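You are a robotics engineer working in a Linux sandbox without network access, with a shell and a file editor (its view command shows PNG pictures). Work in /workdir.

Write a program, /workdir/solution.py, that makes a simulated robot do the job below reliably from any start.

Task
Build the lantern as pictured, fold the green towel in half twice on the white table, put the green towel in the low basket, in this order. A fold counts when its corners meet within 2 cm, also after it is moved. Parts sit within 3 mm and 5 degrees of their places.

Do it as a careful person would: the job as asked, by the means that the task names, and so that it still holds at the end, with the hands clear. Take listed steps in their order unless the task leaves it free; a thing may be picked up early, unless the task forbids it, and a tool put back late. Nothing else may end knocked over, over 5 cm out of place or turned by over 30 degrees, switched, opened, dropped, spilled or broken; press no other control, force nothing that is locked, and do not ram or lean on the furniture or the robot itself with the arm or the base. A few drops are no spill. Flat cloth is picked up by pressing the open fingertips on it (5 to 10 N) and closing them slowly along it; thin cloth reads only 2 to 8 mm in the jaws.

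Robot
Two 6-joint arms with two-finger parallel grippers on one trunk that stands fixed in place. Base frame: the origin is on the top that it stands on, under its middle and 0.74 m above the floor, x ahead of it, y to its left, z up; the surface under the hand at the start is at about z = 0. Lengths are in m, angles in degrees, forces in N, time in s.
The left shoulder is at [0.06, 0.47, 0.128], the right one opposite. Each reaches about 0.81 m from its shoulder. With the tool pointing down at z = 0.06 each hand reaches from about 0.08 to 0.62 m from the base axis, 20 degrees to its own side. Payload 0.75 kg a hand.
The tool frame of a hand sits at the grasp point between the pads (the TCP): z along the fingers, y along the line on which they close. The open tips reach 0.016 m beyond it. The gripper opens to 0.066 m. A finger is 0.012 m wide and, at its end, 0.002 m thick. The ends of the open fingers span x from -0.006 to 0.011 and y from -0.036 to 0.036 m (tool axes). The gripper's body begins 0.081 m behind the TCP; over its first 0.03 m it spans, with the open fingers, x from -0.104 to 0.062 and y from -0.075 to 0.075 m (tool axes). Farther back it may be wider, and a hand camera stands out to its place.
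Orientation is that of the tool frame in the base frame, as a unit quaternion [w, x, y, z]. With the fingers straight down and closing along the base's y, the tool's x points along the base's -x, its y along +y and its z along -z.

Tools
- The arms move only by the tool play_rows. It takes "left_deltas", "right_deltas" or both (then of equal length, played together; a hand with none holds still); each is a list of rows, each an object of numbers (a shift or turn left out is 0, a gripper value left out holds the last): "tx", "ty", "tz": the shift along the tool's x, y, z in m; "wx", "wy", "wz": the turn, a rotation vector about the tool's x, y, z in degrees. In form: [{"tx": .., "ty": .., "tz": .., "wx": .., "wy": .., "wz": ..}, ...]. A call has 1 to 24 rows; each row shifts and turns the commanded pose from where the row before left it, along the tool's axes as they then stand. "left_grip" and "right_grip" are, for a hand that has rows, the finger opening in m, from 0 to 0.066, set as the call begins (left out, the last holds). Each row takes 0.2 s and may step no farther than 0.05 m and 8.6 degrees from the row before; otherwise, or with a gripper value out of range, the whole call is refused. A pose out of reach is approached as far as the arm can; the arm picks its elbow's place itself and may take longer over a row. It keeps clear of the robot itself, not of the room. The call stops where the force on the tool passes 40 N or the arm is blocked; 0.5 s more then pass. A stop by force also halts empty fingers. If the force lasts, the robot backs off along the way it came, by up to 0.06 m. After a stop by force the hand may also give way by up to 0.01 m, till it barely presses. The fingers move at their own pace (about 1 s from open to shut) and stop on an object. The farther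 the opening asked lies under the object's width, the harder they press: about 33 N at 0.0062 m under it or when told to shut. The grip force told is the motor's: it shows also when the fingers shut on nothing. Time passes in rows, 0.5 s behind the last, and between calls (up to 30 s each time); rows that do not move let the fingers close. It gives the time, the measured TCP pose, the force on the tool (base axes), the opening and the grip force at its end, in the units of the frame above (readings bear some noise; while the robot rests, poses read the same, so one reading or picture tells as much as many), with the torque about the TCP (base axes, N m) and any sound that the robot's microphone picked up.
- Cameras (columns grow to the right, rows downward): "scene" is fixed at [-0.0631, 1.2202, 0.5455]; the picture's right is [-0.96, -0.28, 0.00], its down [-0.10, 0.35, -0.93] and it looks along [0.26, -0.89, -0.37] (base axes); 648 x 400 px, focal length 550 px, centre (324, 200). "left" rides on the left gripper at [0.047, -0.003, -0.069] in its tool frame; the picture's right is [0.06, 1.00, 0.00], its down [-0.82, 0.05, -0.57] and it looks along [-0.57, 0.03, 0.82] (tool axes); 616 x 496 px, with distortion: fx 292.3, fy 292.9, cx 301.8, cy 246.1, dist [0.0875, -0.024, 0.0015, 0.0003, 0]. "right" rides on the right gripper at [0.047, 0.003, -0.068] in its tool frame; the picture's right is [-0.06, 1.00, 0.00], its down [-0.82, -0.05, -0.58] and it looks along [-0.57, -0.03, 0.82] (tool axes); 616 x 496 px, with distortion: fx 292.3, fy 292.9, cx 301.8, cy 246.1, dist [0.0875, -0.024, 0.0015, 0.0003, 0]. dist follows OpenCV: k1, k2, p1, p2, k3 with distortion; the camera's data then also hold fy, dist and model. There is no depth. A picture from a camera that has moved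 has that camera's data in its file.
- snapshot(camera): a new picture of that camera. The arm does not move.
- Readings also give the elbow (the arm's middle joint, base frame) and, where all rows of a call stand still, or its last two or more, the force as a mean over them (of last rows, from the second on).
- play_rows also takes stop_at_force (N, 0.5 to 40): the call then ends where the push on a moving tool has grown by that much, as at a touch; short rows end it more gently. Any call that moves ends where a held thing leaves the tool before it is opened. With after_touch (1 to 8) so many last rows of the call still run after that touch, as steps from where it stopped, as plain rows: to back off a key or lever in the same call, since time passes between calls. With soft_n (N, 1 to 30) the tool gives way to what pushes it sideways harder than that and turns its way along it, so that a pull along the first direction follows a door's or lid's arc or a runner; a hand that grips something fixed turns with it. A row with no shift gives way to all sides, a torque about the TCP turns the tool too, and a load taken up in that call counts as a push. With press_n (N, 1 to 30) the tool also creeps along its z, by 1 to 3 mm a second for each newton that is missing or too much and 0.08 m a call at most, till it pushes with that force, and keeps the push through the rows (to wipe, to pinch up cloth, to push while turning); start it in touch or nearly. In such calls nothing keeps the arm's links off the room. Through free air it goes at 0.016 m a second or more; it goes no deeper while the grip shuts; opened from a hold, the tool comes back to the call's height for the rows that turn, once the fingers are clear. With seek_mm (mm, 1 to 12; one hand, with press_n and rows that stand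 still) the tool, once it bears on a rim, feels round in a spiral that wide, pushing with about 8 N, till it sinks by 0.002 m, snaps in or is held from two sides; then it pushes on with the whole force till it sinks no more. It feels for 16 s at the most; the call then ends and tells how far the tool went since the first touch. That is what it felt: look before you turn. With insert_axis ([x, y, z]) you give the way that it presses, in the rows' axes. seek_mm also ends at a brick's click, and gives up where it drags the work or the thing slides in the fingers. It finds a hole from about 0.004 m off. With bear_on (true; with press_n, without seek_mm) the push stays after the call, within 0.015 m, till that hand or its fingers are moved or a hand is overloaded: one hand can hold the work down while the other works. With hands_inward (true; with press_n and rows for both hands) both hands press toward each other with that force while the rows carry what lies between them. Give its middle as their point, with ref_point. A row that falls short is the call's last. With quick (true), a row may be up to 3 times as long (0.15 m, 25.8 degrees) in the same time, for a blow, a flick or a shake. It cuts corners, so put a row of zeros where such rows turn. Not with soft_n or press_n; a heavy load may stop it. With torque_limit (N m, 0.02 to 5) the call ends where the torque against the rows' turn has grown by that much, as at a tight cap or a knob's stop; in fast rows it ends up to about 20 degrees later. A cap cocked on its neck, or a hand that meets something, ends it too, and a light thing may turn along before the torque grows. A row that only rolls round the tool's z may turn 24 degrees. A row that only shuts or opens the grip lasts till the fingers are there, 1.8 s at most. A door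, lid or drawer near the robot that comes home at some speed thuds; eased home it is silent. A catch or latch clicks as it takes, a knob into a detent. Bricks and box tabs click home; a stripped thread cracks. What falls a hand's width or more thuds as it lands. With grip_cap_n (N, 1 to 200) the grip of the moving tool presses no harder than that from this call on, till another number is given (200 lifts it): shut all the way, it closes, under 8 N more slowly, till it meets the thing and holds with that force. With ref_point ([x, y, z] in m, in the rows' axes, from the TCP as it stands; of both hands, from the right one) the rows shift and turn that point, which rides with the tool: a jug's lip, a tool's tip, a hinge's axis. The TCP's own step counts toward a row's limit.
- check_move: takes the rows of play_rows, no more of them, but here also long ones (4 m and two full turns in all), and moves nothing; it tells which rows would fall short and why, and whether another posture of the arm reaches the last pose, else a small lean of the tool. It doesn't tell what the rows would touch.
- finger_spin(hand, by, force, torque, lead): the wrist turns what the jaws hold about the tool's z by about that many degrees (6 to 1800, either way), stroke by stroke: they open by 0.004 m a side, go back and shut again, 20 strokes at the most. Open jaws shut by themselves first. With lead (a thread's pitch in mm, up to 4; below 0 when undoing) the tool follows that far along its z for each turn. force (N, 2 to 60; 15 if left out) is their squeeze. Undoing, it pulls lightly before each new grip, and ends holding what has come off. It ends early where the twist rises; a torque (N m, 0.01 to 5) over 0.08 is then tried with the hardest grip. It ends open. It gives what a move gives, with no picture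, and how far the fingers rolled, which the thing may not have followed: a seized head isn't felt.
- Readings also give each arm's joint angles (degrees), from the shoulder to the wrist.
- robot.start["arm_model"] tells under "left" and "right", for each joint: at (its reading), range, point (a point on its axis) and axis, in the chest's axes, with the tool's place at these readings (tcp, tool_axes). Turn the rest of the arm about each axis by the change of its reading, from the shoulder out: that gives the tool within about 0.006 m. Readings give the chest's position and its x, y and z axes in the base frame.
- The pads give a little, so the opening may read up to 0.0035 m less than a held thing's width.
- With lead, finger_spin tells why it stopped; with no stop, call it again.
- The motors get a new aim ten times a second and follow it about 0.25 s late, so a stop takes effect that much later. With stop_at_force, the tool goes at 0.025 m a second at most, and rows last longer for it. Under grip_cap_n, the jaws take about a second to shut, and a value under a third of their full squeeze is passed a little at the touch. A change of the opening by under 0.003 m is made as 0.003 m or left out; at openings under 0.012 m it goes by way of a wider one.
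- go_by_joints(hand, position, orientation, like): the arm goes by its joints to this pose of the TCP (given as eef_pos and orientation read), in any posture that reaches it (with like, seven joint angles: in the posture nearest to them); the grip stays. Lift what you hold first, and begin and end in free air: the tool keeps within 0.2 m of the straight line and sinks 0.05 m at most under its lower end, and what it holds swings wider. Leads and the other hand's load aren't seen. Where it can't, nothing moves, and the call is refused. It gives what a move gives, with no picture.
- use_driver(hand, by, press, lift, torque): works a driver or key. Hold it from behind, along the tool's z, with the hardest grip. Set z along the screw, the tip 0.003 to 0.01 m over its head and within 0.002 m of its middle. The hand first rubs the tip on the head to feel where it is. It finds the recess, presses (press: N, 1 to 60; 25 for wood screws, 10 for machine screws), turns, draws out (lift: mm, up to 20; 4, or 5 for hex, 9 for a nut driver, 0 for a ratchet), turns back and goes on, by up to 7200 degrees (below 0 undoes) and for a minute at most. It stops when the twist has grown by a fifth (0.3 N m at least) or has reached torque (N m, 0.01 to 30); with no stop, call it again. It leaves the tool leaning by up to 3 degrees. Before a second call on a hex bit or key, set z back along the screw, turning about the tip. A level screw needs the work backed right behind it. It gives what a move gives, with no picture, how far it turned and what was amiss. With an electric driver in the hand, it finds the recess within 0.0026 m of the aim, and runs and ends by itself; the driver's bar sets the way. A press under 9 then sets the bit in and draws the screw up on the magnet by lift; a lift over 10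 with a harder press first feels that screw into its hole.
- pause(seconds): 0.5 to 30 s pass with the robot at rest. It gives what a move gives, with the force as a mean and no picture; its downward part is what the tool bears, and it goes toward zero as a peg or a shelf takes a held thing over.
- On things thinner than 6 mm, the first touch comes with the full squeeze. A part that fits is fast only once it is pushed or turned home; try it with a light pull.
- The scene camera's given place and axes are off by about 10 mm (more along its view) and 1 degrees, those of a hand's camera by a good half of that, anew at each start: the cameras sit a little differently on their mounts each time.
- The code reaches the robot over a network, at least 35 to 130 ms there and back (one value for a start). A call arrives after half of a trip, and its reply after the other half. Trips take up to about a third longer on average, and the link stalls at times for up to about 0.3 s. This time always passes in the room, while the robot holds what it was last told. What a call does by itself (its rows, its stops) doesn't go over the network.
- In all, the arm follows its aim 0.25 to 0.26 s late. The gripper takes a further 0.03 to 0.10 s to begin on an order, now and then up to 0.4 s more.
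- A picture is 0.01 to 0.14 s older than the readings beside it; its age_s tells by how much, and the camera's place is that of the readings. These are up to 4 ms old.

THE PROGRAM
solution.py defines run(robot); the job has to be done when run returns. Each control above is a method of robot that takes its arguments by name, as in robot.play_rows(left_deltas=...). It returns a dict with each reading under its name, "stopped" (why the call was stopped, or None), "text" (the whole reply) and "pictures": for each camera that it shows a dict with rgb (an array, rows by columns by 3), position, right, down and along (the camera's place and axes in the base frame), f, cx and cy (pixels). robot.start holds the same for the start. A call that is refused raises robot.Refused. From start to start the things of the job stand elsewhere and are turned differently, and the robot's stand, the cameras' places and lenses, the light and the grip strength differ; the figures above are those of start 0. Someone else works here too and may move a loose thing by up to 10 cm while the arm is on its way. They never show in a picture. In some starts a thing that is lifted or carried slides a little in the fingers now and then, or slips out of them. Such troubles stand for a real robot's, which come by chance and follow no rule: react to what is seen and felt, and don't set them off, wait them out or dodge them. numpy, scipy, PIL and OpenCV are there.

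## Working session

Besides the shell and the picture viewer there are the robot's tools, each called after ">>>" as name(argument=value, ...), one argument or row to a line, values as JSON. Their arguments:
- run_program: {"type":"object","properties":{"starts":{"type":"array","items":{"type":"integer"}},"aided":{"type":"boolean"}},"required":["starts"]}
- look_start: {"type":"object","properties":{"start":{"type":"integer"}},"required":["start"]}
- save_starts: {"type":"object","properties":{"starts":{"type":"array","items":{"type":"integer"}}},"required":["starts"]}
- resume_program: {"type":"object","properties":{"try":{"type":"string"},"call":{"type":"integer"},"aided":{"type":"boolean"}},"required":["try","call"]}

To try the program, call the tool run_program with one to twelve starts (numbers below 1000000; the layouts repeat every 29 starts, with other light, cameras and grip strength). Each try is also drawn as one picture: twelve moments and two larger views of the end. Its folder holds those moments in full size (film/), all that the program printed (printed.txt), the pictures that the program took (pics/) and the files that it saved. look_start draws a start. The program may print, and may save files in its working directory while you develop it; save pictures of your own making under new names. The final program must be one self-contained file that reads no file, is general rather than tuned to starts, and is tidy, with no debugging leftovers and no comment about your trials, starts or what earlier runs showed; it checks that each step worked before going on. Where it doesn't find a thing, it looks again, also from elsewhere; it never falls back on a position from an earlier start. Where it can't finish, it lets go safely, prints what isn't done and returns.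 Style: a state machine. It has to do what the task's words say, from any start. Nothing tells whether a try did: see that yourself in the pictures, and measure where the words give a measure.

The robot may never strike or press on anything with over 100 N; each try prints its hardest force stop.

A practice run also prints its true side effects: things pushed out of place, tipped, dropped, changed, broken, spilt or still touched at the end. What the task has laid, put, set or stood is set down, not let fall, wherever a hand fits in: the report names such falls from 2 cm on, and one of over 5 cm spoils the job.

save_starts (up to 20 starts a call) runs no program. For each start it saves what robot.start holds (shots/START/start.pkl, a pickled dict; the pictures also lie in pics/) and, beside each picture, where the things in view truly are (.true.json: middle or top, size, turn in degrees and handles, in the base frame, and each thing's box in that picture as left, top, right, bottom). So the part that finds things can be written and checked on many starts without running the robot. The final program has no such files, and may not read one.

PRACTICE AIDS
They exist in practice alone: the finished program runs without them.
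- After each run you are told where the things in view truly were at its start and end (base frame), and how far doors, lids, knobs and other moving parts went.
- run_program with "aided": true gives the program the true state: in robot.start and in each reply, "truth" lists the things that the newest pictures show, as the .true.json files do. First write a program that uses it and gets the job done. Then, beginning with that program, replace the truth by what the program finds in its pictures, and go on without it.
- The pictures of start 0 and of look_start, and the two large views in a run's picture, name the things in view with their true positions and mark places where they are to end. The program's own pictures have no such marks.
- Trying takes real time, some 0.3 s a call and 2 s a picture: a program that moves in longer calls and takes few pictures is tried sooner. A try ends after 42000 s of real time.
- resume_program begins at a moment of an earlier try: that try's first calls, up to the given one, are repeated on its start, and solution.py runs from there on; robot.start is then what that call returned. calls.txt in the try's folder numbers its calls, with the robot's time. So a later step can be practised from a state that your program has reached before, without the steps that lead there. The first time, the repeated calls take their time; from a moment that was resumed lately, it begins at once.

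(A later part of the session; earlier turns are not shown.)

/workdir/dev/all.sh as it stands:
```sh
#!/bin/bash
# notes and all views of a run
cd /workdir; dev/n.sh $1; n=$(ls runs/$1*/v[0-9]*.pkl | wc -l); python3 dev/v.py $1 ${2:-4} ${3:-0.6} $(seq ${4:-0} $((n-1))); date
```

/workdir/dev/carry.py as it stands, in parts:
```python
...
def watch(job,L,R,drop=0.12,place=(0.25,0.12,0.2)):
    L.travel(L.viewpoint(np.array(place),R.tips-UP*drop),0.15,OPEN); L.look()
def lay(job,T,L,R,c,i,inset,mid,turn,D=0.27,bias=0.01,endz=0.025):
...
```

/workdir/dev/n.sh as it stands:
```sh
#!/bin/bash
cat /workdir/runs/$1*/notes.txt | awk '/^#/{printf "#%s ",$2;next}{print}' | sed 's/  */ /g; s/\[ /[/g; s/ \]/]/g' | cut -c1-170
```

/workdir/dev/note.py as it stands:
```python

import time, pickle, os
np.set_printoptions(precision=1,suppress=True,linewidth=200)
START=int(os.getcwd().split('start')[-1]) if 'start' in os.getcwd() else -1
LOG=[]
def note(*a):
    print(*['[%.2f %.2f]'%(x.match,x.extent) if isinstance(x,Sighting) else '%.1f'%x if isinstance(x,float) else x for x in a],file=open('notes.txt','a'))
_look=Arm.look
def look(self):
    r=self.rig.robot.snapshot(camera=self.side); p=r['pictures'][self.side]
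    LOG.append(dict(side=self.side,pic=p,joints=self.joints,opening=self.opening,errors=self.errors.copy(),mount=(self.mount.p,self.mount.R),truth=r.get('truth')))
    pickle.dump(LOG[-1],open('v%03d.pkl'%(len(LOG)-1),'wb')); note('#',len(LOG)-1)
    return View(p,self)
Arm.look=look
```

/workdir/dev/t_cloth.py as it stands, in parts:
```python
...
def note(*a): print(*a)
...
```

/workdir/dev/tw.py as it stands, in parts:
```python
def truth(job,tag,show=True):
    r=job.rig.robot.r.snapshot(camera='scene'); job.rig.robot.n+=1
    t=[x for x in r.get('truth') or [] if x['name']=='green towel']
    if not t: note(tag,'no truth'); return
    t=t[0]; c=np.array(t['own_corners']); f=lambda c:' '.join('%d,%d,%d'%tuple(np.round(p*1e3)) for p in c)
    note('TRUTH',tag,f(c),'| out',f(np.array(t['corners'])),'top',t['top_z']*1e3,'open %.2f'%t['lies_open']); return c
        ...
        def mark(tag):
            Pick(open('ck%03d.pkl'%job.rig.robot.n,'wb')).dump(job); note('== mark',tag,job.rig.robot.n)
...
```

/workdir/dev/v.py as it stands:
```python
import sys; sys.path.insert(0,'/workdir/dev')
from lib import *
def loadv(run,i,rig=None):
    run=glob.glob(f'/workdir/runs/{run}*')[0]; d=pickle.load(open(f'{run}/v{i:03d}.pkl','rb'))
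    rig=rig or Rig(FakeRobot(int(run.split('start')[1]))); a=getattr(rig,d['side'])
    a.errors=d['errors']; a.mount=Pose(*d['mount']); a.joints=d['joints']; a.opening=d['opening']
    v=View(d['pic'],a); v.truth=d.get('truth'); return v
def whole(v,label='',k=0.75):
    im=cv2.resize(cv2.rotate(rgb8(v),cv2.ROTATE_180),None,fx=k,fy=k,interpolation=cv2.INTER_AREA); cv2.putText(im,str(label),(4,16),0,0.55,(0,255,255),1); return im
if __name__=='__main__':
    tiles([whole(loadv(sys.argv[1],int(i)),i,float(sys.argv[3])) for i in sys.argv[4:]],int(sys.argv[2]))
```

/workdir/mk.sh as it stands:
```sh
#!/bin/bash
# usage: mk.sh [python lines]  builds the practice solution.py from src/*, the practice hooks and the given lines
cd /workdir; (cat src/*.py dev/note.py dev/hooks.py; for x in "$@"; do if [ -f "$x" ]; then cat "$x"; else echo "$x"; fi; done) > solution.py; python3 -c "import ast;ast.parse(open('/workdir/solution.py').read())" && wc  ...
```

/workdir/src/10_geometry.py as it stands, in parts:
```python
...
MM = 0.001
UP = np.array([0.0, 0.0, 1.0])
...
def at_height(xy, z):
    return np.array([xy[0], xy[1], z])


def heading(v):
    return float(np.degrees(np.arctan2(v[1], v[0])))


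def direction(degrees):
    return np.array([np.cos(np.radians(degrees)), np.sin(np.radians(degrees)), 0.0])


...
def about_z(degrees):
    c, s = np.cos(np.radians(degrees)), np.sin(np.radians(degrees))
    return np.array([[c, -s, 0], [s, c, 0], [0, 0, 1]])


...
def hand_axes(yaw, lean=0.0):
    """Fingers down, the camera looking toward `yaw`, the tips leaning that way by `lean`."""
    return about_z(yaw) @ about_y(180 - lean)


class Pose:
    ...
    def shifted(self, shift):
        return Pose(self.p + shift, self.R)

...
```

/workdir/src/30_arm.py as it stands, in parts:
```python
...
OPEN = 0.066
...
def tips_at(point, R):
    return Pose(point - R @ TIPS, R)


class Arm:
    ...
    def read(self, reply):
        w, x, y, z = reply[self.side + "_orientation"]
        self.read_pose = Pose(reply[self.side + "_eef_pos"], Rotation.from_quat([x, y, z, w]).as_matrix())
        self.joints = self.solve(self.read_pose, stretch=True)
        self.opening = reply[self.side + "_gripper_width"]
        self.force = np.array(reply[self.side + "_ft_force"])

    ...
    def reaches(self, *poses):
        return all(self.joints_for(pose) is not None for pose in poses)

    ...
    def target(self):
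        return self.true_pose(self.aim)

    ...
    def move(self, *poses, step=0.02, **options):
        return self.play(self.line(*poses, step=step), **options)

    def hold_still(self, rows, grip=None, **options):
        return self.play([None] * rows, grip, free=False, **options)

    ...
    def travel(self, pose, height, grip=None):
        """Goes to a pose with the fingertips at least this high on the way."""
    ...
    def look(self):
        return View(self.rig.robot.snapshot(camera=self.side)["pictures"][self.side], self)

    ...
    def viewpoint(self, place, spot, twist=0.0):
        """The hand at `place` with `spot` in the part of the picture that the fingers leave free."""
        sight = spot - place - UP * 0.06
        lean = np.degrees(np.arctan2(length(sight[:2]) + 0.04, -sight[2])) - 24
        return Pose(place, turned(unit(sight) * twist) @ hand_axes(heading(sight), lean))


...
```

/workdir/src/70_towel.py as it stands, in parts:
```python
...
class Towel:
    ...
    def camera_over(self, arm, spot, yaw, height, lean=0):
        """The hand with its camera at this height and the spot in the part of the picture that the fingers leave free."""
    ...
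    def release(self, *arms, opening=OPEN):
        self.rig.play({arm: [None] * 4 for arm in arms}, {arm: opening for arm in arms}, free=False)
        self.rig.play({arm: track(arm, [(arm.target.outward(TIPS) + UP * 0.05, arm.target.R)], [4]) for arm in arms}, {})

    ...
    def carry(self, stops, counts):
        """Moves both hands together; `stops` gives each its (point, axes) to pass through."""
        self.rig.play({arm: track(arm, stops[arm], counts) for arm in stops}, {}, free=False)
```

>>> resume_program(
  try="053_start107",
  call=272,
  aided=true,
)

```text
start 107: the program ran to its end; ended at 477 s after 28 calls; force stops 0; side effects: none; picture: runs/055_start107/film.png
truly, at the start (base frame, m): lantern foot middle [0.299, 0.406, 0.015], turned 133.0 degrees; lantern cup middle [0.338, 0.16, 0.007], turned 165.0 degrees; lantern tealight middle [0.367, 0.3, 0.009], turned 78.0 degrees; lantern glass middle [0.567, 0.192, 0.035], turned 173.0 degrees; lantern band middle [0.455, 0.354, 0.008], turned 94.0 degrees; lantern crown middle [0.441, 0.171, 0.013], turned -93.0 degrees; green towel middle [0.384, -0.1, 0.004], its own corners [[0.233, -0.323, 0.003], [0.384, -0.21, 0.008], [0.521, 0.132, 0.003], [0.42, -0.044, 0.008]], 82% lying open; white table top [0.35, -0.1, 0.0], turned -90.0 degrees; low basket top [0.397, -0.458, 0.004], turned -91.0 degrees; leaflet middle [0.645, -0.099, 0.133], turned -88.0 degrees; laundry powder box middle [0.7, 0.25, 0.118], turned -90.0 degrees; low basket middle [0.397, -0.458, 0.034], turned -91.0 degrees
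truly, at the end (base frame, m): lantern foot middle [0.3, 0.405, 0.015], turned 133.0 degrees; lantern glass middle [0.3, 0.405, 0.059], turned -157.0 degrees; lantern band middle [0.3, 0.404, 0.032], turned 98.0 degrees; lantern crown middle [0.299, 0.405, 0.1], turned -61.0 degrees; green towel middle [0.375, -0.461, 0.021], its own corners [[0.485, -0.522, 0.025], [0.49, -0.52, 0.007], [0.478, -0.515, 0.008], [0.504, -0.476, 0.018]], 25% lying open; white table top [0.35, -0.1, 0.0], turned -90.0 degrees; low basket top [0.397, -0.458, 0.004], turned -91.0 degrees; low basket middle [0.397, -0.458, 0.034], turned -91.0 degrees; parts bin middle [0.395, -0.66, 0.063], turned -90.0 degrees; lid middle [0.7, -0.45, 0.249], turned -90.0 degrees; fabric softener middle [0.7, -0.45, 0.132], turned -90.0 degrees; parts bin middle [0.65, -0.66, 0.063], turned -90.0 degrees
```

```bash
cd /workdir; dev/all.sh 055 4 0.6
```

```text
TRUTH start 441,7,11 429,20,8 437,17,3 421,11,25 | out 292,14,13 317,-209,10 460,-208,4 437,17,3 top 39.0 open 0.28
way right 0.0 0 0 0
#0 touch 4.6 [-2.8 -2.7 13.] [1.6 1.8 4.6]
#1 shut 4.1 [-2.6 0.9 9.] 11.6
TRUTH taken 433,7,12 419,19,8 428,18,3 402,12,22 | out 278,-15,30 312,-207,18 442,-208,3 428,18,3 top 65.0 open 0.24
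#2 == mark taken 281
G [297.8 -421.3 0.] -20.7 321.3
TRUTH hanging 474,2,196 459,2,179 466,-19,158 454,23,207 | out 373,-69,359 459,-89,372 494,-12,247 348,38,223 top 407.0 open 0.11
10.2
#3 TRUTH over 561,-557,169 555,-549,156 516,-529,126 584,-538,181 | out 471,-485,308 491,-570,365 580,-559,252 550,-421,204 top 398.0 open 0.12
#4 TRUTH half 514,-549,21 518,-545,7 499,-527,7 547,-508,7 | out 341,-466,71 380,-531,141 547,-508,7 478,-403,23 top 162.0 open 0.17
#5 TRUTH down 485,-522,24 490,-520,7 478,-515,7 504,-475,18 | out 276,-393,42 284,-504,42 490,-520,7 463,-370,20 top 67.0 open 0.22
8.6 [4.6 -0.1 -0.9]
TRUTH released 485,-522,25 490,-520,7 478,-515,8 504,-476,18 | out 261,-408,28 283,-527,35 490,-520,7 465,-371,19 top 59.0 open 0.25
#6 == end None call 300 real 0
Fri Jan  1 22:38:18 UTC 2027
```

View /workdir/out/m.png

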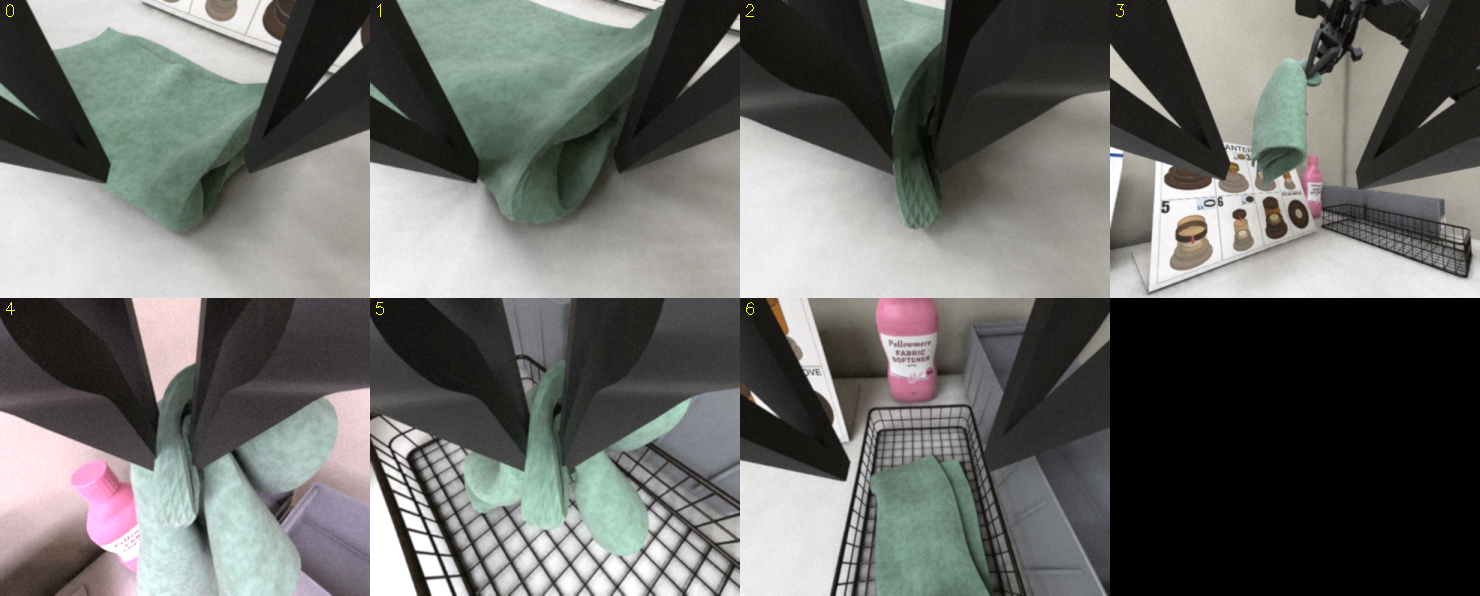

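```bash
cd /workdir; cat >> dev/carry.py <<'E'
def edge_axes(inward,lean,side=1):
    return hand_axes(inward,lean)@about_z(-90*side)
def edge_pinch(job,T,a,e,inward,lean=12,outside=0.008,press=8,side=1):
    Rk=edge_axes(inward,lean,side); u=direction(inward); c,s=np.cos(np.radians(lean)),np.sin(np.radians(lean))
    p=at_height(e,0)+u*(0.033*c-outside)+UP*0.033*s
    a.travel(tips_at(p+UP*0.06,Rk),0.1,OPEN); a.look()
    a.move(tips_at(p+UP*0.02,Rk),step=0.012); a.move(tips_at(p-UP*0.002,Rk),step=0.004,free=False); note('down',(a.tips-p)*1e3,a.force)
    if press:
        a.hold_still(5,press_n=press); note('pressed',(a.tips-p)*1e3,a.force); a.look()
        a.hold_still(9,grip=0,press_n=press)
    else: a.look(); a.hold_still(7,grip=0)
    note('shut',(a.tips-p)*1e3,a.force,a.opening*1e3); return at_height(p,0),Rk
def rel(job,tag,turn=0):
    c=truth(job,tag); note('   rel',*[(about_z(-turn)@(c[i]-c[2])*1e3).round() for i in (1,0,3)]); return c
def lay2(job,T,L,R,p,R0,inward,G,to,D,bias=0.005,endz=0.022,turn=0,opening=0.05):
    u0=direction(inward); u=direction(to); RB=about_z(to-inward)@R0
    T.carry({R:[(p+u0*0.03+UP*0.07,R0),(p+u0*D*0.6+UP*(D+0.11),R0)]},[5,8]); truth(job,'hanging'); note(R.opening*1e3)
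    watch(job,L,R,0.07)
    T.carry({R:[(G+u*(D-bias)+UP*(D+0.11),RB)]*2},[16,3]); truth(job,'over'); R.look()
    T.carry({R:[(G+u*(D-bias)+UP*(D+0.01),RB),(G+u*(D/2-bias)+UP*(D/2+0.01),RB)]},[6,6]); truth(job,'half'); R.look()
    T.carry({R:[(G+u*0.015+UP*(endz+0.015),RB),(G+UP*endz,RB)]},[5,3]); truth(job,'down'); note(R.opening*1e3,R.force)
    T.release(R,opening=opening); rel(job,'released',to-inward)
    R.travel(T.camera_over(R,np.array([0.37,-0.461,0]),0,0.3),0.15,OPEN); R.look()
E
cat > dev/e10.py <<'E'
RESUME=('053_start107',272)
@experiment
def PATCH(job,T,L,R,mark):
    c=job.c; t=rel(job,'start')
    e=(c[0].tip+c[3].tip)/2; inward=heading(c[3].tip-c[0].tip)-90
    p,R0=edge_pinch(job,T,R,e,inward); rel(job,'taken'); R.look(); mark('taken')
    lay2(job,T,L,R,p,R0,inward,np.array([0.403,-0.461+0.073-0.045,0]),-91,0.11)
E
./mk.sh dev/tw.py dev/carry.py dev/e10.py; python3 - <<'E'
import sys; sys.path.insert(0,'/workdir/dev')
from lib import *
for s in (1,-1): print(s,(hand_axes(0,12)@about_z(-90*s)).round(2))
E
```

```text
1710 solution.py
1 [[-0.   -0.98  0.21]
 [-1.    0.    0.  ]
 [-0.   -0.21 -0.98]]
-1 [[-0.    0.98  0.21]
 [ 1.    0.    0.  ]
 [-0.    0.21 -0.98]]
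```

>>> resume_program(
  try="053_start107",
  call=272,
  aided=true,
)

```text
start 107: the program ran to its end; ended at 473 s after 27 calls; force stops 0; side effects: none; picture: runs/056_start107/film.png
truly, at the start (base frame, m): lantern foot middle [0.299, 0.406, 0.015], turned 133.0 degrees; lantern cup middle [0.338, 0.16, 0.007], turned 165.0 degrees; lantern tealight middle [0.367, 0.3, 0.009], turned 78.0 degrees; lantern glass middle [0.567, 0.192, 0.035], turned 173.0 degrees; lantern band middle [0.455, 0.354, 0.008], turned 94.0 degrees; lantern crown middle [0.441, 0.171, 0.013], turned -93.0 degrees; green towel middle [0.384, -0.1, 0.004], its own corners [[0.233, -0.323, 0.003], [0.384, -0.21, 0.008], [0.521, 0.132, 0.003], [0.42, -0.044, 0.008]], 82% lying open; white table top [0.35, -0.1, 0.0], turned -90.0 degrees; low basket top [0.397, -0.458, 0.004], turned -91.0 degrees; leaflet middle [0.645, -0.099, 0.133], turned -88.0 degrees; laundry powder box middle [0.7, 0.25, 0.118], turned -90.0 degrees; low basket middle [0.397, -0.458, 0.034], turned -91.0 degrees
truly, at the end (base frame, m): lantern foot middle [0.3, 0.405, 0.015], turned 133.0 degrees; lantern glass middle [0.3, 0.405, 0.059], turned -157.0 degrees; lantern band middle [0.3, 0.404, 0.032], turned 98.0 degrees; lantern crown middle [0.299, 0.405, 0.1], turned -61.0 degrees; green towel middle [0.385, -0.456, 0.023], its own corners [[0.467, -0.531, 0.017], [0.464, -0.521, 0.012], [0.483, -0.53, 0.008], [0.476, -0.51, 0.026]], 23% lying open; white table top [0.35, -0.1, 0.0], turned -90.0 degrees; low basket top [0.397, -0.458, 0.004], turned -91.0 degrees; low basket middle [0.397, -0.458, 0.034], turned -91.0 degrees; parts bin middle [0.395, -0.66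, 0.063], turned -90.0 degrees; fabric softener middle [0.7, -0.45, 0.132], turned -90.0 degrees; parts bin middle [0.65, -0.66, 0.063], turned -90.0 degrees
```

```bash
cd /workdir; dev/all.sh 056 4 0.6
```

```text
TRUTH start 441,7,11 429,20,8 437,17,3 421,11,25 | out 292,14,13 317,-209,10 460,-208,4 437,17,3 top 39.0 open 0.28
 rel [-8. 3. 5.] [4. -10. 8.] [-16. -6. 22.]
#0 down [-1. 1.6 -0.1] [-2.1 -2.1 8.3]
pressed [-1. 1.6 -0.] [-1.6 -1.7 12.]
#1 shut [5.6 1.3 1.6] [-0.2 -1.6 10.6] 17.5
TRUTH taken 432,2,11 419,17,8 428,14,3 406,9,22 | out 285,0,19 308,-195,28 447,-208,4 428,14,3 top 46.0 open 0.24
 rel [-9. 3. 5.] [4. -12. 8.] [-22. -5. 19.]
#2 == mark taken 282
TRUTH hanging 398,-16,116 386,-17,111 363,-5,93 408,2,158 | out 329,-156,215 422,-169,141 408,2,158 349,9,236 top 276.0 open 0.12
10.9
#3 TRUTH over 460,-541,112 457,-531,105 465,-501,83 474,-567,156 | out 314,-567,126 474,-567,156 483,-494,208 323,-470,201 top 267.0 open 0.12
#4 TRUTH half 460,-534,18 456,-525,12 477,-530,8 468,-528,23 | out 277,-555,83 477,-530,8 479,-438,51 313,-441,37 top 114.0 open 0.17
#5 TRUTH down 464,-530,18 461,-520,13 480,-530,8 471,-511,27 | out 281,-514,12 480,-530,8 490,-397,34 305,-399,12 top 75.0 open 0.21
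9.2 [1. -0.1 4.2]
TRUTH released 467,-531,17 464,-521,12 483,-530,8 476,-510,26 | out 304,-398,12 279,-512,10 483,-530,8 490,-382,23 top 71.0 open 0.23
 rel [-7. -20. 4.] [3. -16. 9.] [-19. -9. 18.]
#6 == end None call 299 real 0
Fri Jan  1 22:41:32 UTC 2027
```

View /workdir/out/m.png

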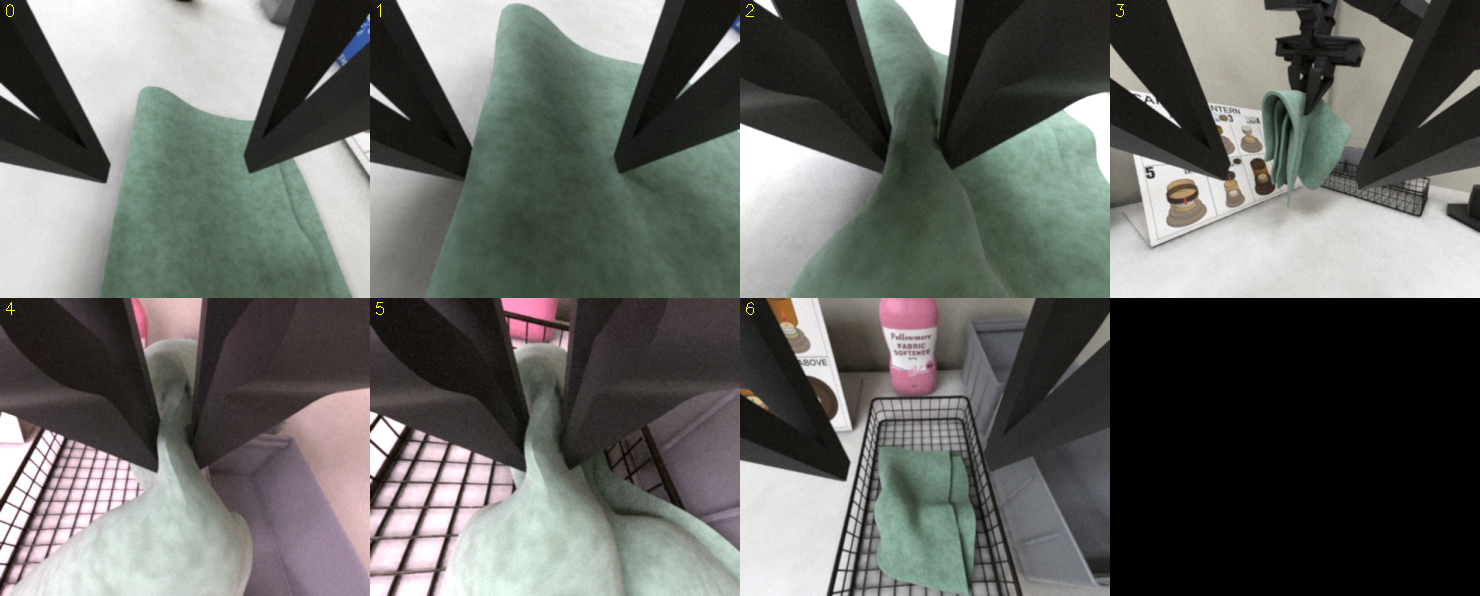

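```bash
cd /workdir; cat > dev/e10.py <<'E'
RESUME=('053_start107',272)
@experiment
def PATCH(job,T,L,R,mark):
    c=job.c; t=rel(job,'start')
    e=(c[0].tip+c[1].tip)/2-[0.005,0,0]; inward=heading(c[1].tip-c[0].tip)+90+3
    p,R0=edge_pinch(job,T,R,e,inward,side=-1); rel(job,'taken'); R.look(); mark('taken')
    lay2(job,T,L,R,p,R0,inward,np.array([0.403-0.113+0.04,-0.461,0]),-1,0.19)
E
./mk.sh dev/tw.py dev/carry.py dev/e10.py
```

```text
1710 solution.py
```

>>> resume_program(
  try="053_start107",
  call=272,
  aided=true,
)

```text
start 107: the program ran to its end; ended at 455 s after 12 calls; force stops 0; side effects: fresh towel is still touched; picture: runs/057_start107/film.png
truly, at the start (base frame, m): lantern foot middle [0.299, 0.406, 0.015], turned 133.0 degrees; lantern cup middle [0.338, 0.16, 0.007], turned 165.0 degrees; lantern tealight middle [0.367, 0.3, 0.009], turned 78.0 degrees; lantern glass middle [0.567, 0.192, 0.035], turned 173.0 degrees; lantern band middle [0.455, 0.354, 0.008], turned 94.0 degrees; lantern crown middle [0.441, 0.171, 0.013], turned -93.0 degrees; green towel middle [0.384, -0.1, 0.004], its own corners [[0.233, -0.323, 0.003], [0.384, -0.21, 0.008], [0.521, 0.132, 0.003], [0.42, -0.044, 0.008]], 82% lying open; white table top [0.35, -0.1, 0.0], turned -90.0 degrees; low basket top [0.397, -0.458, 0.004], turned -91.0 degrees; leaflet middle [0.645, -0.099, 0.133], turned -88.0 degrees; laundry powder box middle [0.7, 0.25, 0.118], turned -90.0 degrees; low basket middle [0.397, -0.458, 0.034], turned -91.0 degrees
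truly, at the end (base frame, m): lantern foot middle [0.3, 0.405, 0.015], turned 133.0 degrees; lantern glass middle [0.3, 0.405, 0.059], turned -157.0 degrees; lantern band middle [0.3, 0.404, 0.032], turned 98.0 degrees; lantern crown middle [0.299, 0.405, 0.1], turned -61.0 degrees; green towel middle [0.364, -0.069, 0.247], its own corners [[0.432, -0.065, 0.148], [0.41, -0.065, 0.13], [0.391, -0.058, 0.103], [0.416, -0.048, 0.147]], 10% lying open; low basket top [0.397, -0.458, 0.004], turned -91.0 degrees; leaflet middle [0.645, -0.099, 0.133], turned -88.0 degrees
```

```bash
cd /workdir; dev/all.sh 057 4 0.55
```

```text
TRUTH start 441,7,11 429,20,8 437,17,3 421,11,25 | out 292,14,13 317,-209,10 460,-208,4 437,17,3 top 39.0 open 0.28
 rel [-8. 3. 5.] [4. -10. 8.] [-16. -6. 22.]
#0 down [0.1 1.1 -0.7] [-0.4 -1. 6.4]
pressed [0. 1.1 -0.7] [-1.9 -2.2 11.4]
#1 shut [0.3 8.5 2.7] [-0.7 1.7 11.] 10.9
TRUTH taken 442,-12,11 430,2,8 439,-1,3 423,-8,25 | out 294,-6,13 334,-218,17 445,-207,17 439,-1,3 top 66.0 open 0.24
 rel [-9. 3. 5.] [3. -11. 8.] [-16. -7. 22.]
#2 == mark taken 282
TRUTH hanging 432,-64,147 410,-63,130 390,-57,103 415,-46,147 | out 300,-80,263 420,-115,311 443,-70,203 302,-4,153 top 368.0 open 0.10
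9.9
TROUBLE the left hand cannot reach [0.2 0.1 0.2]
== end None call 284 real 0
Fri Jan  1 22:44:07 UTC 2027
```

View /workdir/out/m.png

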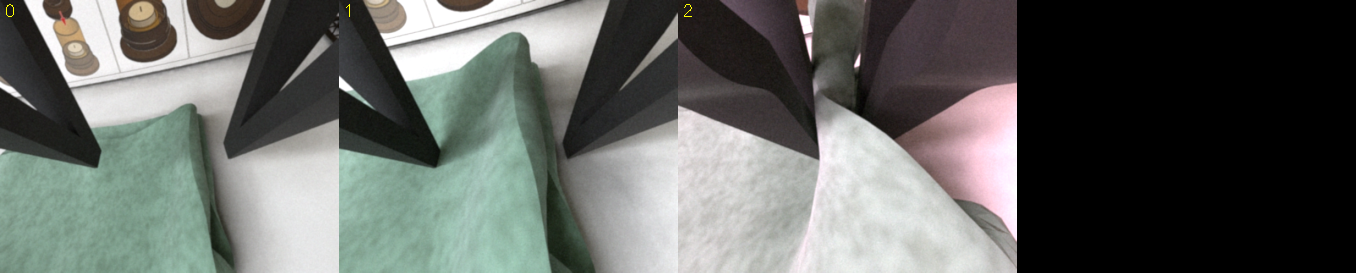

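```bash
cd /workdir; python3 - <<'E'
s=open('dev/carry.py').read()
s=s.replace("""    L.travel(L.viewpoint(np.array(place),R.tips-UP*drop),0.15,OPEN); L.look()""","""    for pl in (place,(0.25,0.2,0.22),(0.25,0.25,0.27),(0.25,0.3,0.3)):
        v=L.viewpoint(np.array(pl),R.tips-UP*drop)
        if L.reaches(v): L.travel(v,0.15,OPEN); L.look(); return""")
open('dev/carry.py','w').write(s)
E
./mk.sh dev/tw.py dev/carry.py dev/e10.py
```

```text
1712 solution.py
```

>>> resume_program(
  try="053_start107",
  call=272,
  aided=true,
)

```text
start 107: the program ran to its end; ended at 477 s after 28 calls; force stops 0; side effects: none; picture: runs/058_start107/film.png
truly, at the start (base frame, m): lantern foot middle [0.299, 0.406, 0.015], turned 133.0 degrees; lantern cup middle [0.338, 0.16, 0.007], turned 165.0 degrees; lantern tealight middle [0.367, 0.3, 0.009], turned 78.0 degrees; lantern glass middle [0.567, 0.192, 0.035], turned 173.0 degrees; lantern band middle [0.455, 0.354, 0.008], turned 94.0 degrees; lantern crown middle [0.441, 0.171, 0.013], turned -93.0 degrees; green towel middle [0.384, -0.1, 0.004], its own corners [[0.233, -0.323, 0.003], [0.384, -0.21, 0.008], [0.521, 0.132, 0.003], [0.42, -0.044, 0.008]], 82% lying open; white table top [0.35, -0.1, 0.0], turned -90.0 degrees; low basket top [0.397, -0.458, 0.004], turned -91.0 degrees; leaflet middle [0.645, -0.099, 0.133], turned -88.0 degrees; laundry powder box middle [0.7, 0.25, 0.118], turned -90.0 degrees; low basket middle [0.397, -0.458, 0.034], turned -91.0 degrees
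truly, at the end (base frame, m): lantern foot middle [0.3, 0.405, 0.015], turned 133.0 degrees; lantern glass middle [0.3, 0.405, 0.059], turned -157.0 degrees; lantern band middle [0.3, 0.404, 0.032], turned 98.0 degrees; lantern crown middle [0.299, 0.405, 0.1], turned -61.0 degrees; green towel middle [0.384, -0.444, 0.018], its own corners [[0.483, -0.524, 0.007], [0.494, -0.492, 0.01], [0.506, -0.479, 0.008], [0.504, -0.503, 0.019]], 28% lying open; white table top [0.35, -0.1, 0.0], turned -90.0 degrees; low basket top [0.397, -0.458, 0.004], turned -91.0 degrees; low basket middle [0.397, -0.458, 0.034], turned -91.0 degrees; parts bin middle [0.395, -0.66, 0.063], turned -90.0 degrees; lid middle [0.7, -0.45, 0.249], turned -90.0 degrees; fabric softener middle [0.7, -0.45, 0.132], turned -90.0 degrees; parts bin middle [0.65, -0.66, 0.063], turned -90.0 degrees
```

```bash
cd /workdir; dev/all.sh 058 4 0.55 3 | tail -12
```

```text
 rel [-9. 2. 5.] [3. -11. 8.] [-16. -7. 22.]
#2 == mark taken 282
TRUTH hanging 433,-62,148 411,-61,130 391,-55,103 416,-45,148 | out 300,-80,263 419,-117,311 443,-70,203 301,-3,153 top 369.0 open 0.10
9.9
#3 TRUTH over 516,-515,145 514,-480,127 506,-460,98 532,-492,143 | out 478,-516,317 520,-528,200 569,-377,147 527,-374,152 top 362.0 open 0.08
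#4 TRUTH half 478,-517,7 493,-485,10 505,-474,8 499,-500,17 | out 401,-384,105 381,-509,121 499,-500,17 525,-370,29 top 167.0 open 0.15
#5 TRUTH down 482,-524,7 494,-492,10 506,-479,8 503,-503,19 | out 289,-408,49 295,-514,39 482,-524,7 503,-370,42 top 84.0 open 0.25
9.6 [4.2 0. 0.]
TRUTH released 483,-524,7 494,-492,10 506,-479,8 504,-503,19 | out 278,-384,21 277,-522,27 483,-524,7 503,-370,42 top 49.0 open 0.28
 rel [14. -11. 2.] [47. -19. -1.] [24. 0. 11.]
#6 == end None call 300 real 0
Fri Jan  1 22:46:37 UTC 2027
```

View /workdir/out/m.png

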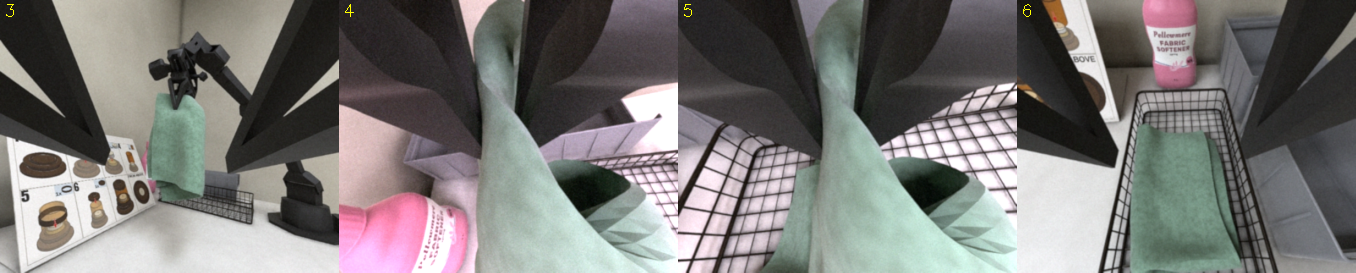

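```bash
cd /workdir; cat > dev/e10.py <<'E'
RESUME=('053_start107',272)
@experiment
def PATCH(job,T,L,R,mark):
    c=job.c; t=rel(job,'start'); f=0.38
    e=c[0].tip*f+c[3].tip*(1-f); inward=heading(c[3].tip-c[0].tip)-90
    p,R0=edge_pinch(job,T,R,e,inward); rel(job,'taken'); R.look(); mark('taken')
    lay2(job,T,L,R,p,R0,inward,np.array([0.403+(0.5-f)*0.24,-0.461+0.073-0.045,0]),-91,0.11)
E
./mk.sh dev/tw.py dev/carry.py dev/e10.py
```

```text
1712 solution.py
```

>>> resume_program(
  try="053_start107",
  call=272,
  aided=true,
)

```text
start 107: the program ran to its end; ended at 473 s after 27 calls; force stops 0; side effects: none; picture: runs/059_start107/film.png
truly, at the start (base frame, m): lantern foot middle [0.299, 0.406, 0.015], turned 133.0 degrees; lantern cup middle [0.338, 0.16, 0.007], turned 165.0 degrees; lantern tealight middle [0.367, 0.3, 0.009], turned 78.0 degrees; lantern glass middle [0.567, 0.192, 0.035], turned 173.0 degrees; lantern band middle [0.455, 0.354, 0.008], turned 94.0 degrees; lantern crown middle [0.441, 0.171, 0.013], turned -93.0 degrees; green towel middle [0.384, -0.1, 0.004], its own corners [[0.233, -0.323, 0.003], [0.384, -0.21, 0.008], [0.521, 0.132, 0.003], [0.42, -0.044, 0.008]], 82% lying open; white table top [0.35, -0.1, 0.0], turned -90.0 degrees; low basket top [0.397, -0.458, 0.004], turned -91.0 degrees; leaflet middle [0.645, -0.099, 0.133], turned -88.0 degrees; laundry powder box middle [0.7, 0.25, 0.118], turned -90.0 degrees; low basket middle [0.397, -0.458, 0.034], turned -91.0 degrees
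truly, at the end (base frame, m): lantern foot middle [0.3, 0.405, 0.015], turned 133.0 degrees; lantern glass middle [0.3, 0.405, 0.059], turned -157.0 degrees; lantern band middle [0.3, 0.404, 0.032], turned 98.0 degrees; lantern crown middle [0.299, 0.405, 0.1], turned -61.0 degrees; green towel middle [0.409, -0.466, 0.032], its own corners [[0.46, -0.543, 0.019], [0.466, -0.545, 0.011], [0.478, -0.539, 0.007], [0.47, -0.522, 0.032]], 18% lying open; white table top [0.35, -0.1, 0.0], turned -90.0 degrees; low basket middle [0.397, -0.458, 0.034], turned -91.0 degrees; parts bin middle [0.395, -0.66, 0.063], turned -90.0 degrees; fabric softener middle [0.7, -0.45, 0.132], turned -90.0 degrees; parts bin middle [0.65, -0.66, 0.063], turned -90.0 degrees
```

```bash
cd /workdir; dev/all.sh 059 4 0.55 3 | tail -16
```

```text
#0 down [-0. 0.9 0.2] [-1.1 -0.5 9.7]
pressed [-0. 0.9 0.2] [-1.6 -2.7 11.3]
#1 shut [2.6 4.7 3.4] [-0.8 0.4 10.4] 13.2
TRUTH taken 425,10,12 410,25,8 419,22,3 402,8,24 | out 290,4,26 309,-201,12 452,-201,5 419,22,3 top 51.0 open 0.24
 rel [-9. 3. 5.] [6. -12. 9.] [-17. -14. 21.]
#2 == mark taken 282
TRUTH hanging 383,16,137 373,8,123 358,14,109 395,15,167 | out 306,-128,176 415,-129,103 452,-69,138 364,18,271 top 276.0 open 0.11
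10.9
#3 TRUTH over 487,-532,133 472,-525,113 469,-498,99 485,-546,163 | out 337,-530,91 371,-582,126 487,-536,269 403,-437,161 top 270.0 open 0.12
#4 TRUTH half 472,-562,78 477,-549,7 480,-521,7 483,-540,66 | out 309,-533,13 472,-562,78 488,-455,90 377,-425,7 top 117.0 open 0.16
#5 TRUTH down 463,-529,20 468,-533,11 481,-527,7 474,-507,44 | out 312,-502,10 481,-527,7 493,-412,52 349,-414,24 top 79.0 open 0.17
10.6 [1.5 -1.7 9.5]
TRUTH released 460,-543,19 466,-545,11 478,-539,7 470,-522,32 | out 309,-506,8 478,-539,7 487,-402,23 326,-435,14 top 74.0 open 0.18
 rel [7. -11. 4.] [6. -17. 12.] [-16. -10. 25.]
#6 == end None call 299 real 0
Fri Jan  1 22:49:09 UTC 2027
```

View /workdir/out/m.png

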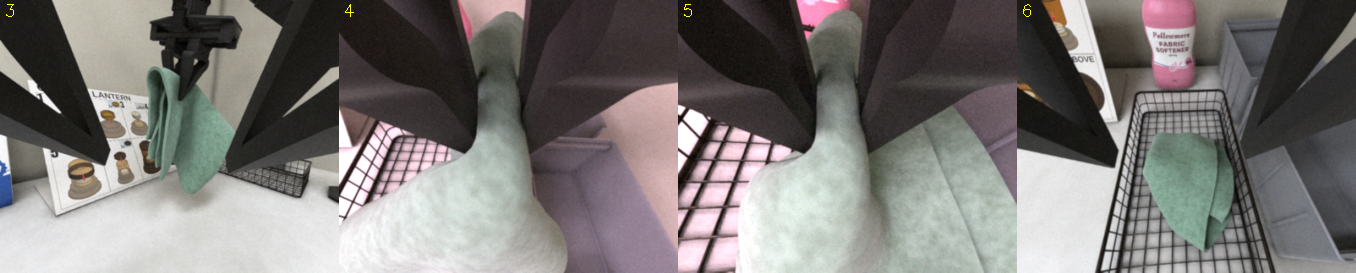

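```bash
cd /workdir; cat >> dev/carry.py <<'E'
def face_pinch(job,T,a,e,inward,lean=45,under=0.01,side=1):
    Rk=edge_axes(inward,lean,side); u=direction(inward); c,s=np.cos(np.radians(lean)),np.sin(np.radians(lean))
    p=at_height(e,0)+u*(0.033*c+under)+UP*0.033*s; b=-u*(under+0.015)
    a.travel(tips_at(p+b+UP*0.04,Rk),0.1,OPEN)
    a.move(tips_at(p+b+UP*0.012,Rk),step=0.012); a.move(tips_at(p+b+UP*0.001,Rk),step=0.004,free=False); note('down',(a.tips-p-b)*1e3,a.force); a.look()
    a.move(tips_at(p+UP*0.001,Rk),step=0.005,free=False); note('in',(a.tips-p)*1e3,a.force); a.look()
    a.hold_still(7,grip=0)
    note('shut',(a.tips-p)*1e3,a.force,a.opening*1e3); return at_height(p,0),Rk
def lay3(job,T,L,R,p,inward,G,to,D,leans=(45,0,0,25),bias=0.005,endz=0.022,opening=0.05,side=1):
    u0=direction(inward); u=direction(to); A=lambda l:edge_axes(inward,l,side); B=lambda l:edge_axes(to,l,side); l0,l1,l2,l3=leans
    T.carry({R:[(p+u0*0.02+UP*0.07,A((l0+l1)/2)),(p+u0*D*0.6+UP*(D+0.02),A(l1)),(p+u0*D*0.6+UP*(D+0.11),A(l1))]},[5,6,4]); truth(job,'hanging'); note(R.opening*1e3,R.tips*1e3)
    watch(job,L,R,0.07)
    T.carry({R:[(G+u*(D-bias)+UP*(D+0.11),B(l2))]*2},[16,3]); truth(job,'over')
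    T.carry({R:[(G+u*(D-bias)+UP*(D+0.01),B(l2)),(G+u*(D/2-bias)+UP*(D/2+0.01),B((l2+l3)/2))]},[6,6]); truth(job,'half')
    T.carry({R:[(G+u*0.015+UP*(endz+0.015),B(l3)),(G+UP*endz,B(l3))]},[5,3]); truth(job,'down'); note(R.opening*1e3,R.force)
    R.hold_still(4,grip=opening); R.move(R.target.shifted(-R.target.R[:,2]*0.03),R.target.shifted(-R.target.R[:,2]*0.03+UP*0.07),step=0.012); rel(job,'released',to-inward)
    R.travel(T.camera_over(R,np.array([0.37,-0.461,0]),0,0.3),0.15,OPEN); R.look()
E
cat > dev/e10.py <<'E'
RESUME=('053_start107',272)
@experiment
def PATCH(job,T,L,R,mark):
    c=job.c; t=rel(job,'start'); f=0.5
    e=c[0].tip*f+c[3].tip*(1-f); inward=heading(c[3].tip-c[0].tip)-90
    p,R0=face_pinch(job,T,R,e,inward); rel(job,'taken'); R.look(); mark('taken')
    lay3(job,T,L,R,p,inward,np.array([0.403+(0.5-f)*0.24,-0.461+0.073-0.045,0]),-91,0.115)
E
./mk.sh dev/tw.py dev/carry.py dev/e10.py
```

```text
1729 solution.py
```

>>> resume_program(
  try="053_start107",
  call=272,
  aided=true,
)

```text
start 107: the program ran to its end; ended at 473 s after 25 calls; force stops 0; side effects: none; picture: runs/060_start107/film.png
truly, at the start (base frame, m): lantern foot middle [0.299, 0.406, 0.015], turned 133.0 degrees; lantern cup middle [0.338, 0.16, 0.007], turned 165.0 degrees; lantern tealight middle [0.367, 0.3, 0.009], turned 78.0 degrees; lantern glass middle [0.567, 0.192, 0.035], turned 173.0 degrees; lantern band middle [0.455, 0.354, 0.008], turned 94.0 degrees; lantern crown middle [0.441, 0.171, 0.013], turned -93.0 degrees; green towel middle [0.384, -0.1, 0.004], its own corners [[0.233, -0.323, 0.003], [0.384, -0.21, 0.008], [0.521, 0.132, 0.003], [0.42, -0.044, 0.008]], 82% lying open; white table top [0.35, -0.1, 0.0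], turned -90.0 degrees; low basket top [0.397, -0.458, 0.004], turned -91.0 degrees; leaflet middle [0.645, -0.099, 0.133], turned -88.0 degrees; laundry powder box middle [0.7, 0.25, 0.118], turned -90.0 degrees; low basket middle [0.397, -0.458, 0.034], turned -91.0 degrees
truly, at the end (base frame, m): lantern foot middle [0.3, 0.405, 0.015], turned 133.0 degrees; lantern glass middle [0.3, 0.405, 0.059], turned -157.0 degrees; lantern band middle [0.3, 0.404, 0.032], turned 98.0 degrees; lantern crown middle [0.299, 0.405, 0.1], turned -61.0 degrees; green towel middle [0.389, -0.456, 0.024], its own corners [[0.47, -0.532, 0.012], [0.477, -0.528, 0.007], [0.482, -0.513, 0.008], [0.487, -0.505, 0.031]], 23% lying open; white table top [0.35, -0.1, 0.0], turned -90.0 degrees; low basket top [0.398, -0.44, 0.004], turned -92.0 degrees; low basket middle [0.398, -0.44, 0.034], turned -92.0 degrees; parts bin middle [0.395, -0.66, 0.063], turned -90.0 degrees; fabric softener middle [0.7, -0.45, 0.132], turned -90.0 degrees; parts bin middle [0.65, -0.66, 0.063], turned -90.0 degrees
```

```bash
cd /workdir; dev/all.sh 060 5 0.5 | tail -18
```

```text
TRUTH start 441,7,11 429,20,8 437,17,3 421,11,25 | out 292,14,13 317,-209,10 460,-208,4 437,17,3 top 39.0 open 0.28
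 rel [-8. 3. 5.] [4. -10. 8.] [-16. -6. 22.]
down [-0.5 0.7 1.3] [0.2 1.1 2.8]
#0 in [2.4 0.6 1.8] [-1.7 -5. 2.2]
#1 shut [3.1 1.4 1.5] [-2.2 -3.9 2.2] 9.2
TRUTH taken 445,7,11 433,20,8 441,17,3 426,11,25 | out 298,7,16 317,-202,11 459,-209,4 441,17,3 top 47.0 open 0.26
 rel [-8. 3. 5.] [4. -10. 8.] [-15. -6. 22.]
#2 == mark taken 282
TRUTH hanging 398,5,107 375,0,100 356,-11,89 419,15,139 | out 357,-174,170 398,-179,170 426,14,212 356,0,198 top 259.0 open 0.13
8.9 [415.8 -83.9 223.6]
#3 TRUTH over 476,-537,98 478,-527,92 476,-513,82 469,-576,128 | out 300,-536,182 471,-592,215 495,-544,205 327,-478,126 top 256.0 open 0.12
TRUTH half 476,-546,13 480,-539,7 484,-521,8 489,-510,30 | out 301,-520,22 476,-546,13 482,-438,33 310,-419,33 top 99.0 open 0.18
TRUTH down 461,-547,16 468,-540,7 476,-523,8 476,-515,35 | out 288,-412,28 322,-538,27 468,-540,7 488,-385,20 top 75.0 open 0.21
9.2 [-5.5 -2.5 7.5]
TRUTH released 470,-532,12 477,-528,7 482,-513,8 487,-505,31 | out 287,-398,26 305,-527,10 477,-528,7 485,-372,7 top 66.0 open 0.23
 rel [15. -3. -1.] [20. -10. 4.] [-9. 4. 23.]
#4 == end None call 297 real 0
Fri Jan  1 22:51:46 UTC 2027
```

View /workdir/out/m.png

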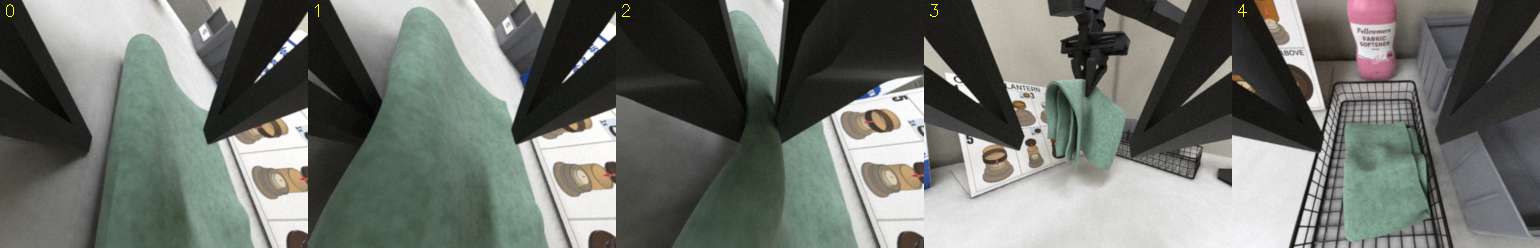

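```bash
cd /workdir; cat >> dev/carry.py <<'E'
def lay4(job,T,L,R,p,inward,G,to,path,l0=45,l1=45,opening=0.04,side=1,look=False):
    u0=direction(inward); u=direction(to); A=lambda l:edge_axes(inward,l,side); B=lambda l:edge_axes(to,l,side)
    T.carry({R:[(p+u0*0.02+UP*0.07,A((l0+l1)/2)),(p+u0*0.06+UP*0.135,A(l1)),(p+u0*0.06+UP*0.23,A(l1))]},[5,6,4]); truth(job,'hanging'); note(R.opening*1e3,R.tips*1e3)
    if look: watch(job,L,R,0.07)
    T.carry({R:[(G+u*path[0][0]*MM+UP*0.23,B(path[0][2]))]*2},[16,3])
    for s,z,l,n in path:
        T.carry({R:[(G+u*s*MM+UP*z*MM,B(l))]},[n]); c=truth(job,'at')
    note(R.opening*1e3,R.force)
    R.hold_still(4,grip=opening); R.move(R.target.shifted(UP*0.08),step=0.012); rel(job,'released',to-inward)
    R.travel(T.camera_over(R,np.array([0.37,-0.461,0]),0,0.3),0.15,OPEN); R.look()
E
cat > dev/e10.py <<'E'
RESUME=('060_start107',282)
@experiment
def PATCH(job,T,L,R,mark):
    c=job.c; inward=heading(c[3].tip-c[0].tip)-90; p=at_height(R.tips,0)
    lay4(job,T,L,R,p,inward,np.array([0.403,-0.461+0.091-0.045,0]),-91,[(115,145,45,5),(70,110,45,6),(30,65,30,6),(0,28,5,6)],look=True)
E
./mk.sh dev/tw.py dev/carry.py dev/e10.py
```

```text
1737 solution.py
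```

>>> resume_program(
  try="060_start107",
  call=282,
  aided=true,
)

```text
start 107: the program ran to its end; ended at 474 s after 18 calls; force stops 0; side effects: none; picture: runs/061_start107/film.png
truly, at the start (base frame, m): lantern foot middle [0.299, 0.406, 0.015], turned 133.0 degrees; lantern cup middle [0.338, 0.16, 0.007], turned 165.0 degrees; lantern tealight middle [0.367, 0.3, 0.009], turned 78.0 degrees; lantern glass middle [0.567, 0.192, 0.035], turned 173.0 degrees; lantern band middle [0.455, 0.354, 0.008], turned 94.0 degrees; lantern crown middle [0.441, 0.171, 0.013], turned -93.0 degrees; green towel middle [0.384, -0.1, 0.004], its own corners [[0.233, -0.323, 0.003], [0.384, -0.21, 0.008], [0.521, 0.132, 0.003], [0.42, -0.044, 0.008]], 82% lying open; white table top [0.35, -0.1, 0.0], turned -90.0 degrees; low basket top [0.397, -0.458, 0.004], turned -91.0 degrees; leaflet middle [0.645, -0.099, 0.133], turned -88.0 degrees; laundry powder box middle [0.7, 0.25, 0.118], turned -90.0 degrees; low basket middle [0.397, -0.458, 0.034], turned -91.0 degrees
truly, at the end (base frame, m): lantern foot middle [0.3, 0.405, 0.015], turned 133.0 degrees; lantern glass middle [0.3, 0.405, 0.059], turned -157.0 degrees; lantern band middle [0.3, 0.404, 0.032], turned 98.0 degrees; lantern crown middle [0.299, 0.405, 0.1], turned -61.0 degrees; green towel middle [0.396, -0.451, 0.025], its own corners [[0.465, -0.54, 0.017], [0.481, -0.521, 0.013], [0.479, -0.52, 0.007], [0.482, -0.507, 0.028]], 23% lying open; white table top [0.35, -0.1, 0.0], turned -90.0 degrees; low basket middle [0.397, -0.457, 0.034], turned -91.0 degrees; parts bin middle [0.395, -0.66, 0.063], turned -90.0 degrees; fabric softener middle [0.7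, -0.45, 0.132], turned -90.0 degrees; parts bin middle [0.65, -0.66, 0.063], turned -90.0 degrees
```

```bash
cd /workdir; dev/all.sh 061 5 0.7 | tail -18
```

```text
TRUTH hanging 407,-36,104 390,-39,90 380,-44,77 408,-18,134 | out 326,-152,178 423,-136,107 469,-61,131 351,6,222 top 249.0 open 0.13
8.9 [408.2 -83.8 228.2]
#0 TRUTH at 462,-583,84 439,-548,32 441,-541,22 452,-576,70 | out 320,-543,59 462,-583,84 489,-489,135 333,-448,87 top 164.0 open 0.14
TRUTH at 455,-583,72 445,-544,12 443,-542,7 471,-569,76 | out 300,-526,7 455,-583,72 491,-452,93 342,-411,41 top 128.0 open 0.18
TRUTH at 468,-549,20 477,-527,13 475,-525,7 483,-516,23 | out 286,-517,7 468,-549,20 494,-414,66 334,-398,8 top 91.0 open 0.20
TRUTH at 453,-537,18 471,-521,13 470,-520,7 474,-506,28 | out 286,-501,19 453,-537,18 498,-393,38 330,-382,8 top 72.0 open 0.19
8.9 [4. -1.3 6.1]
TRUTH released 465,-540,17 481,-521,13 479,-520,7 482,-507,28 | out 284,-507,17 465,-540,17 497,-375,7 327,-387,7 top 62.0 open 0.23
 rel [1. 2. 6.] [21. -12. 10.] [-13. 1. 21.]
#1 == end None call 300 real 0
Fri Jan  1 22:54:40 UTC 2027
```

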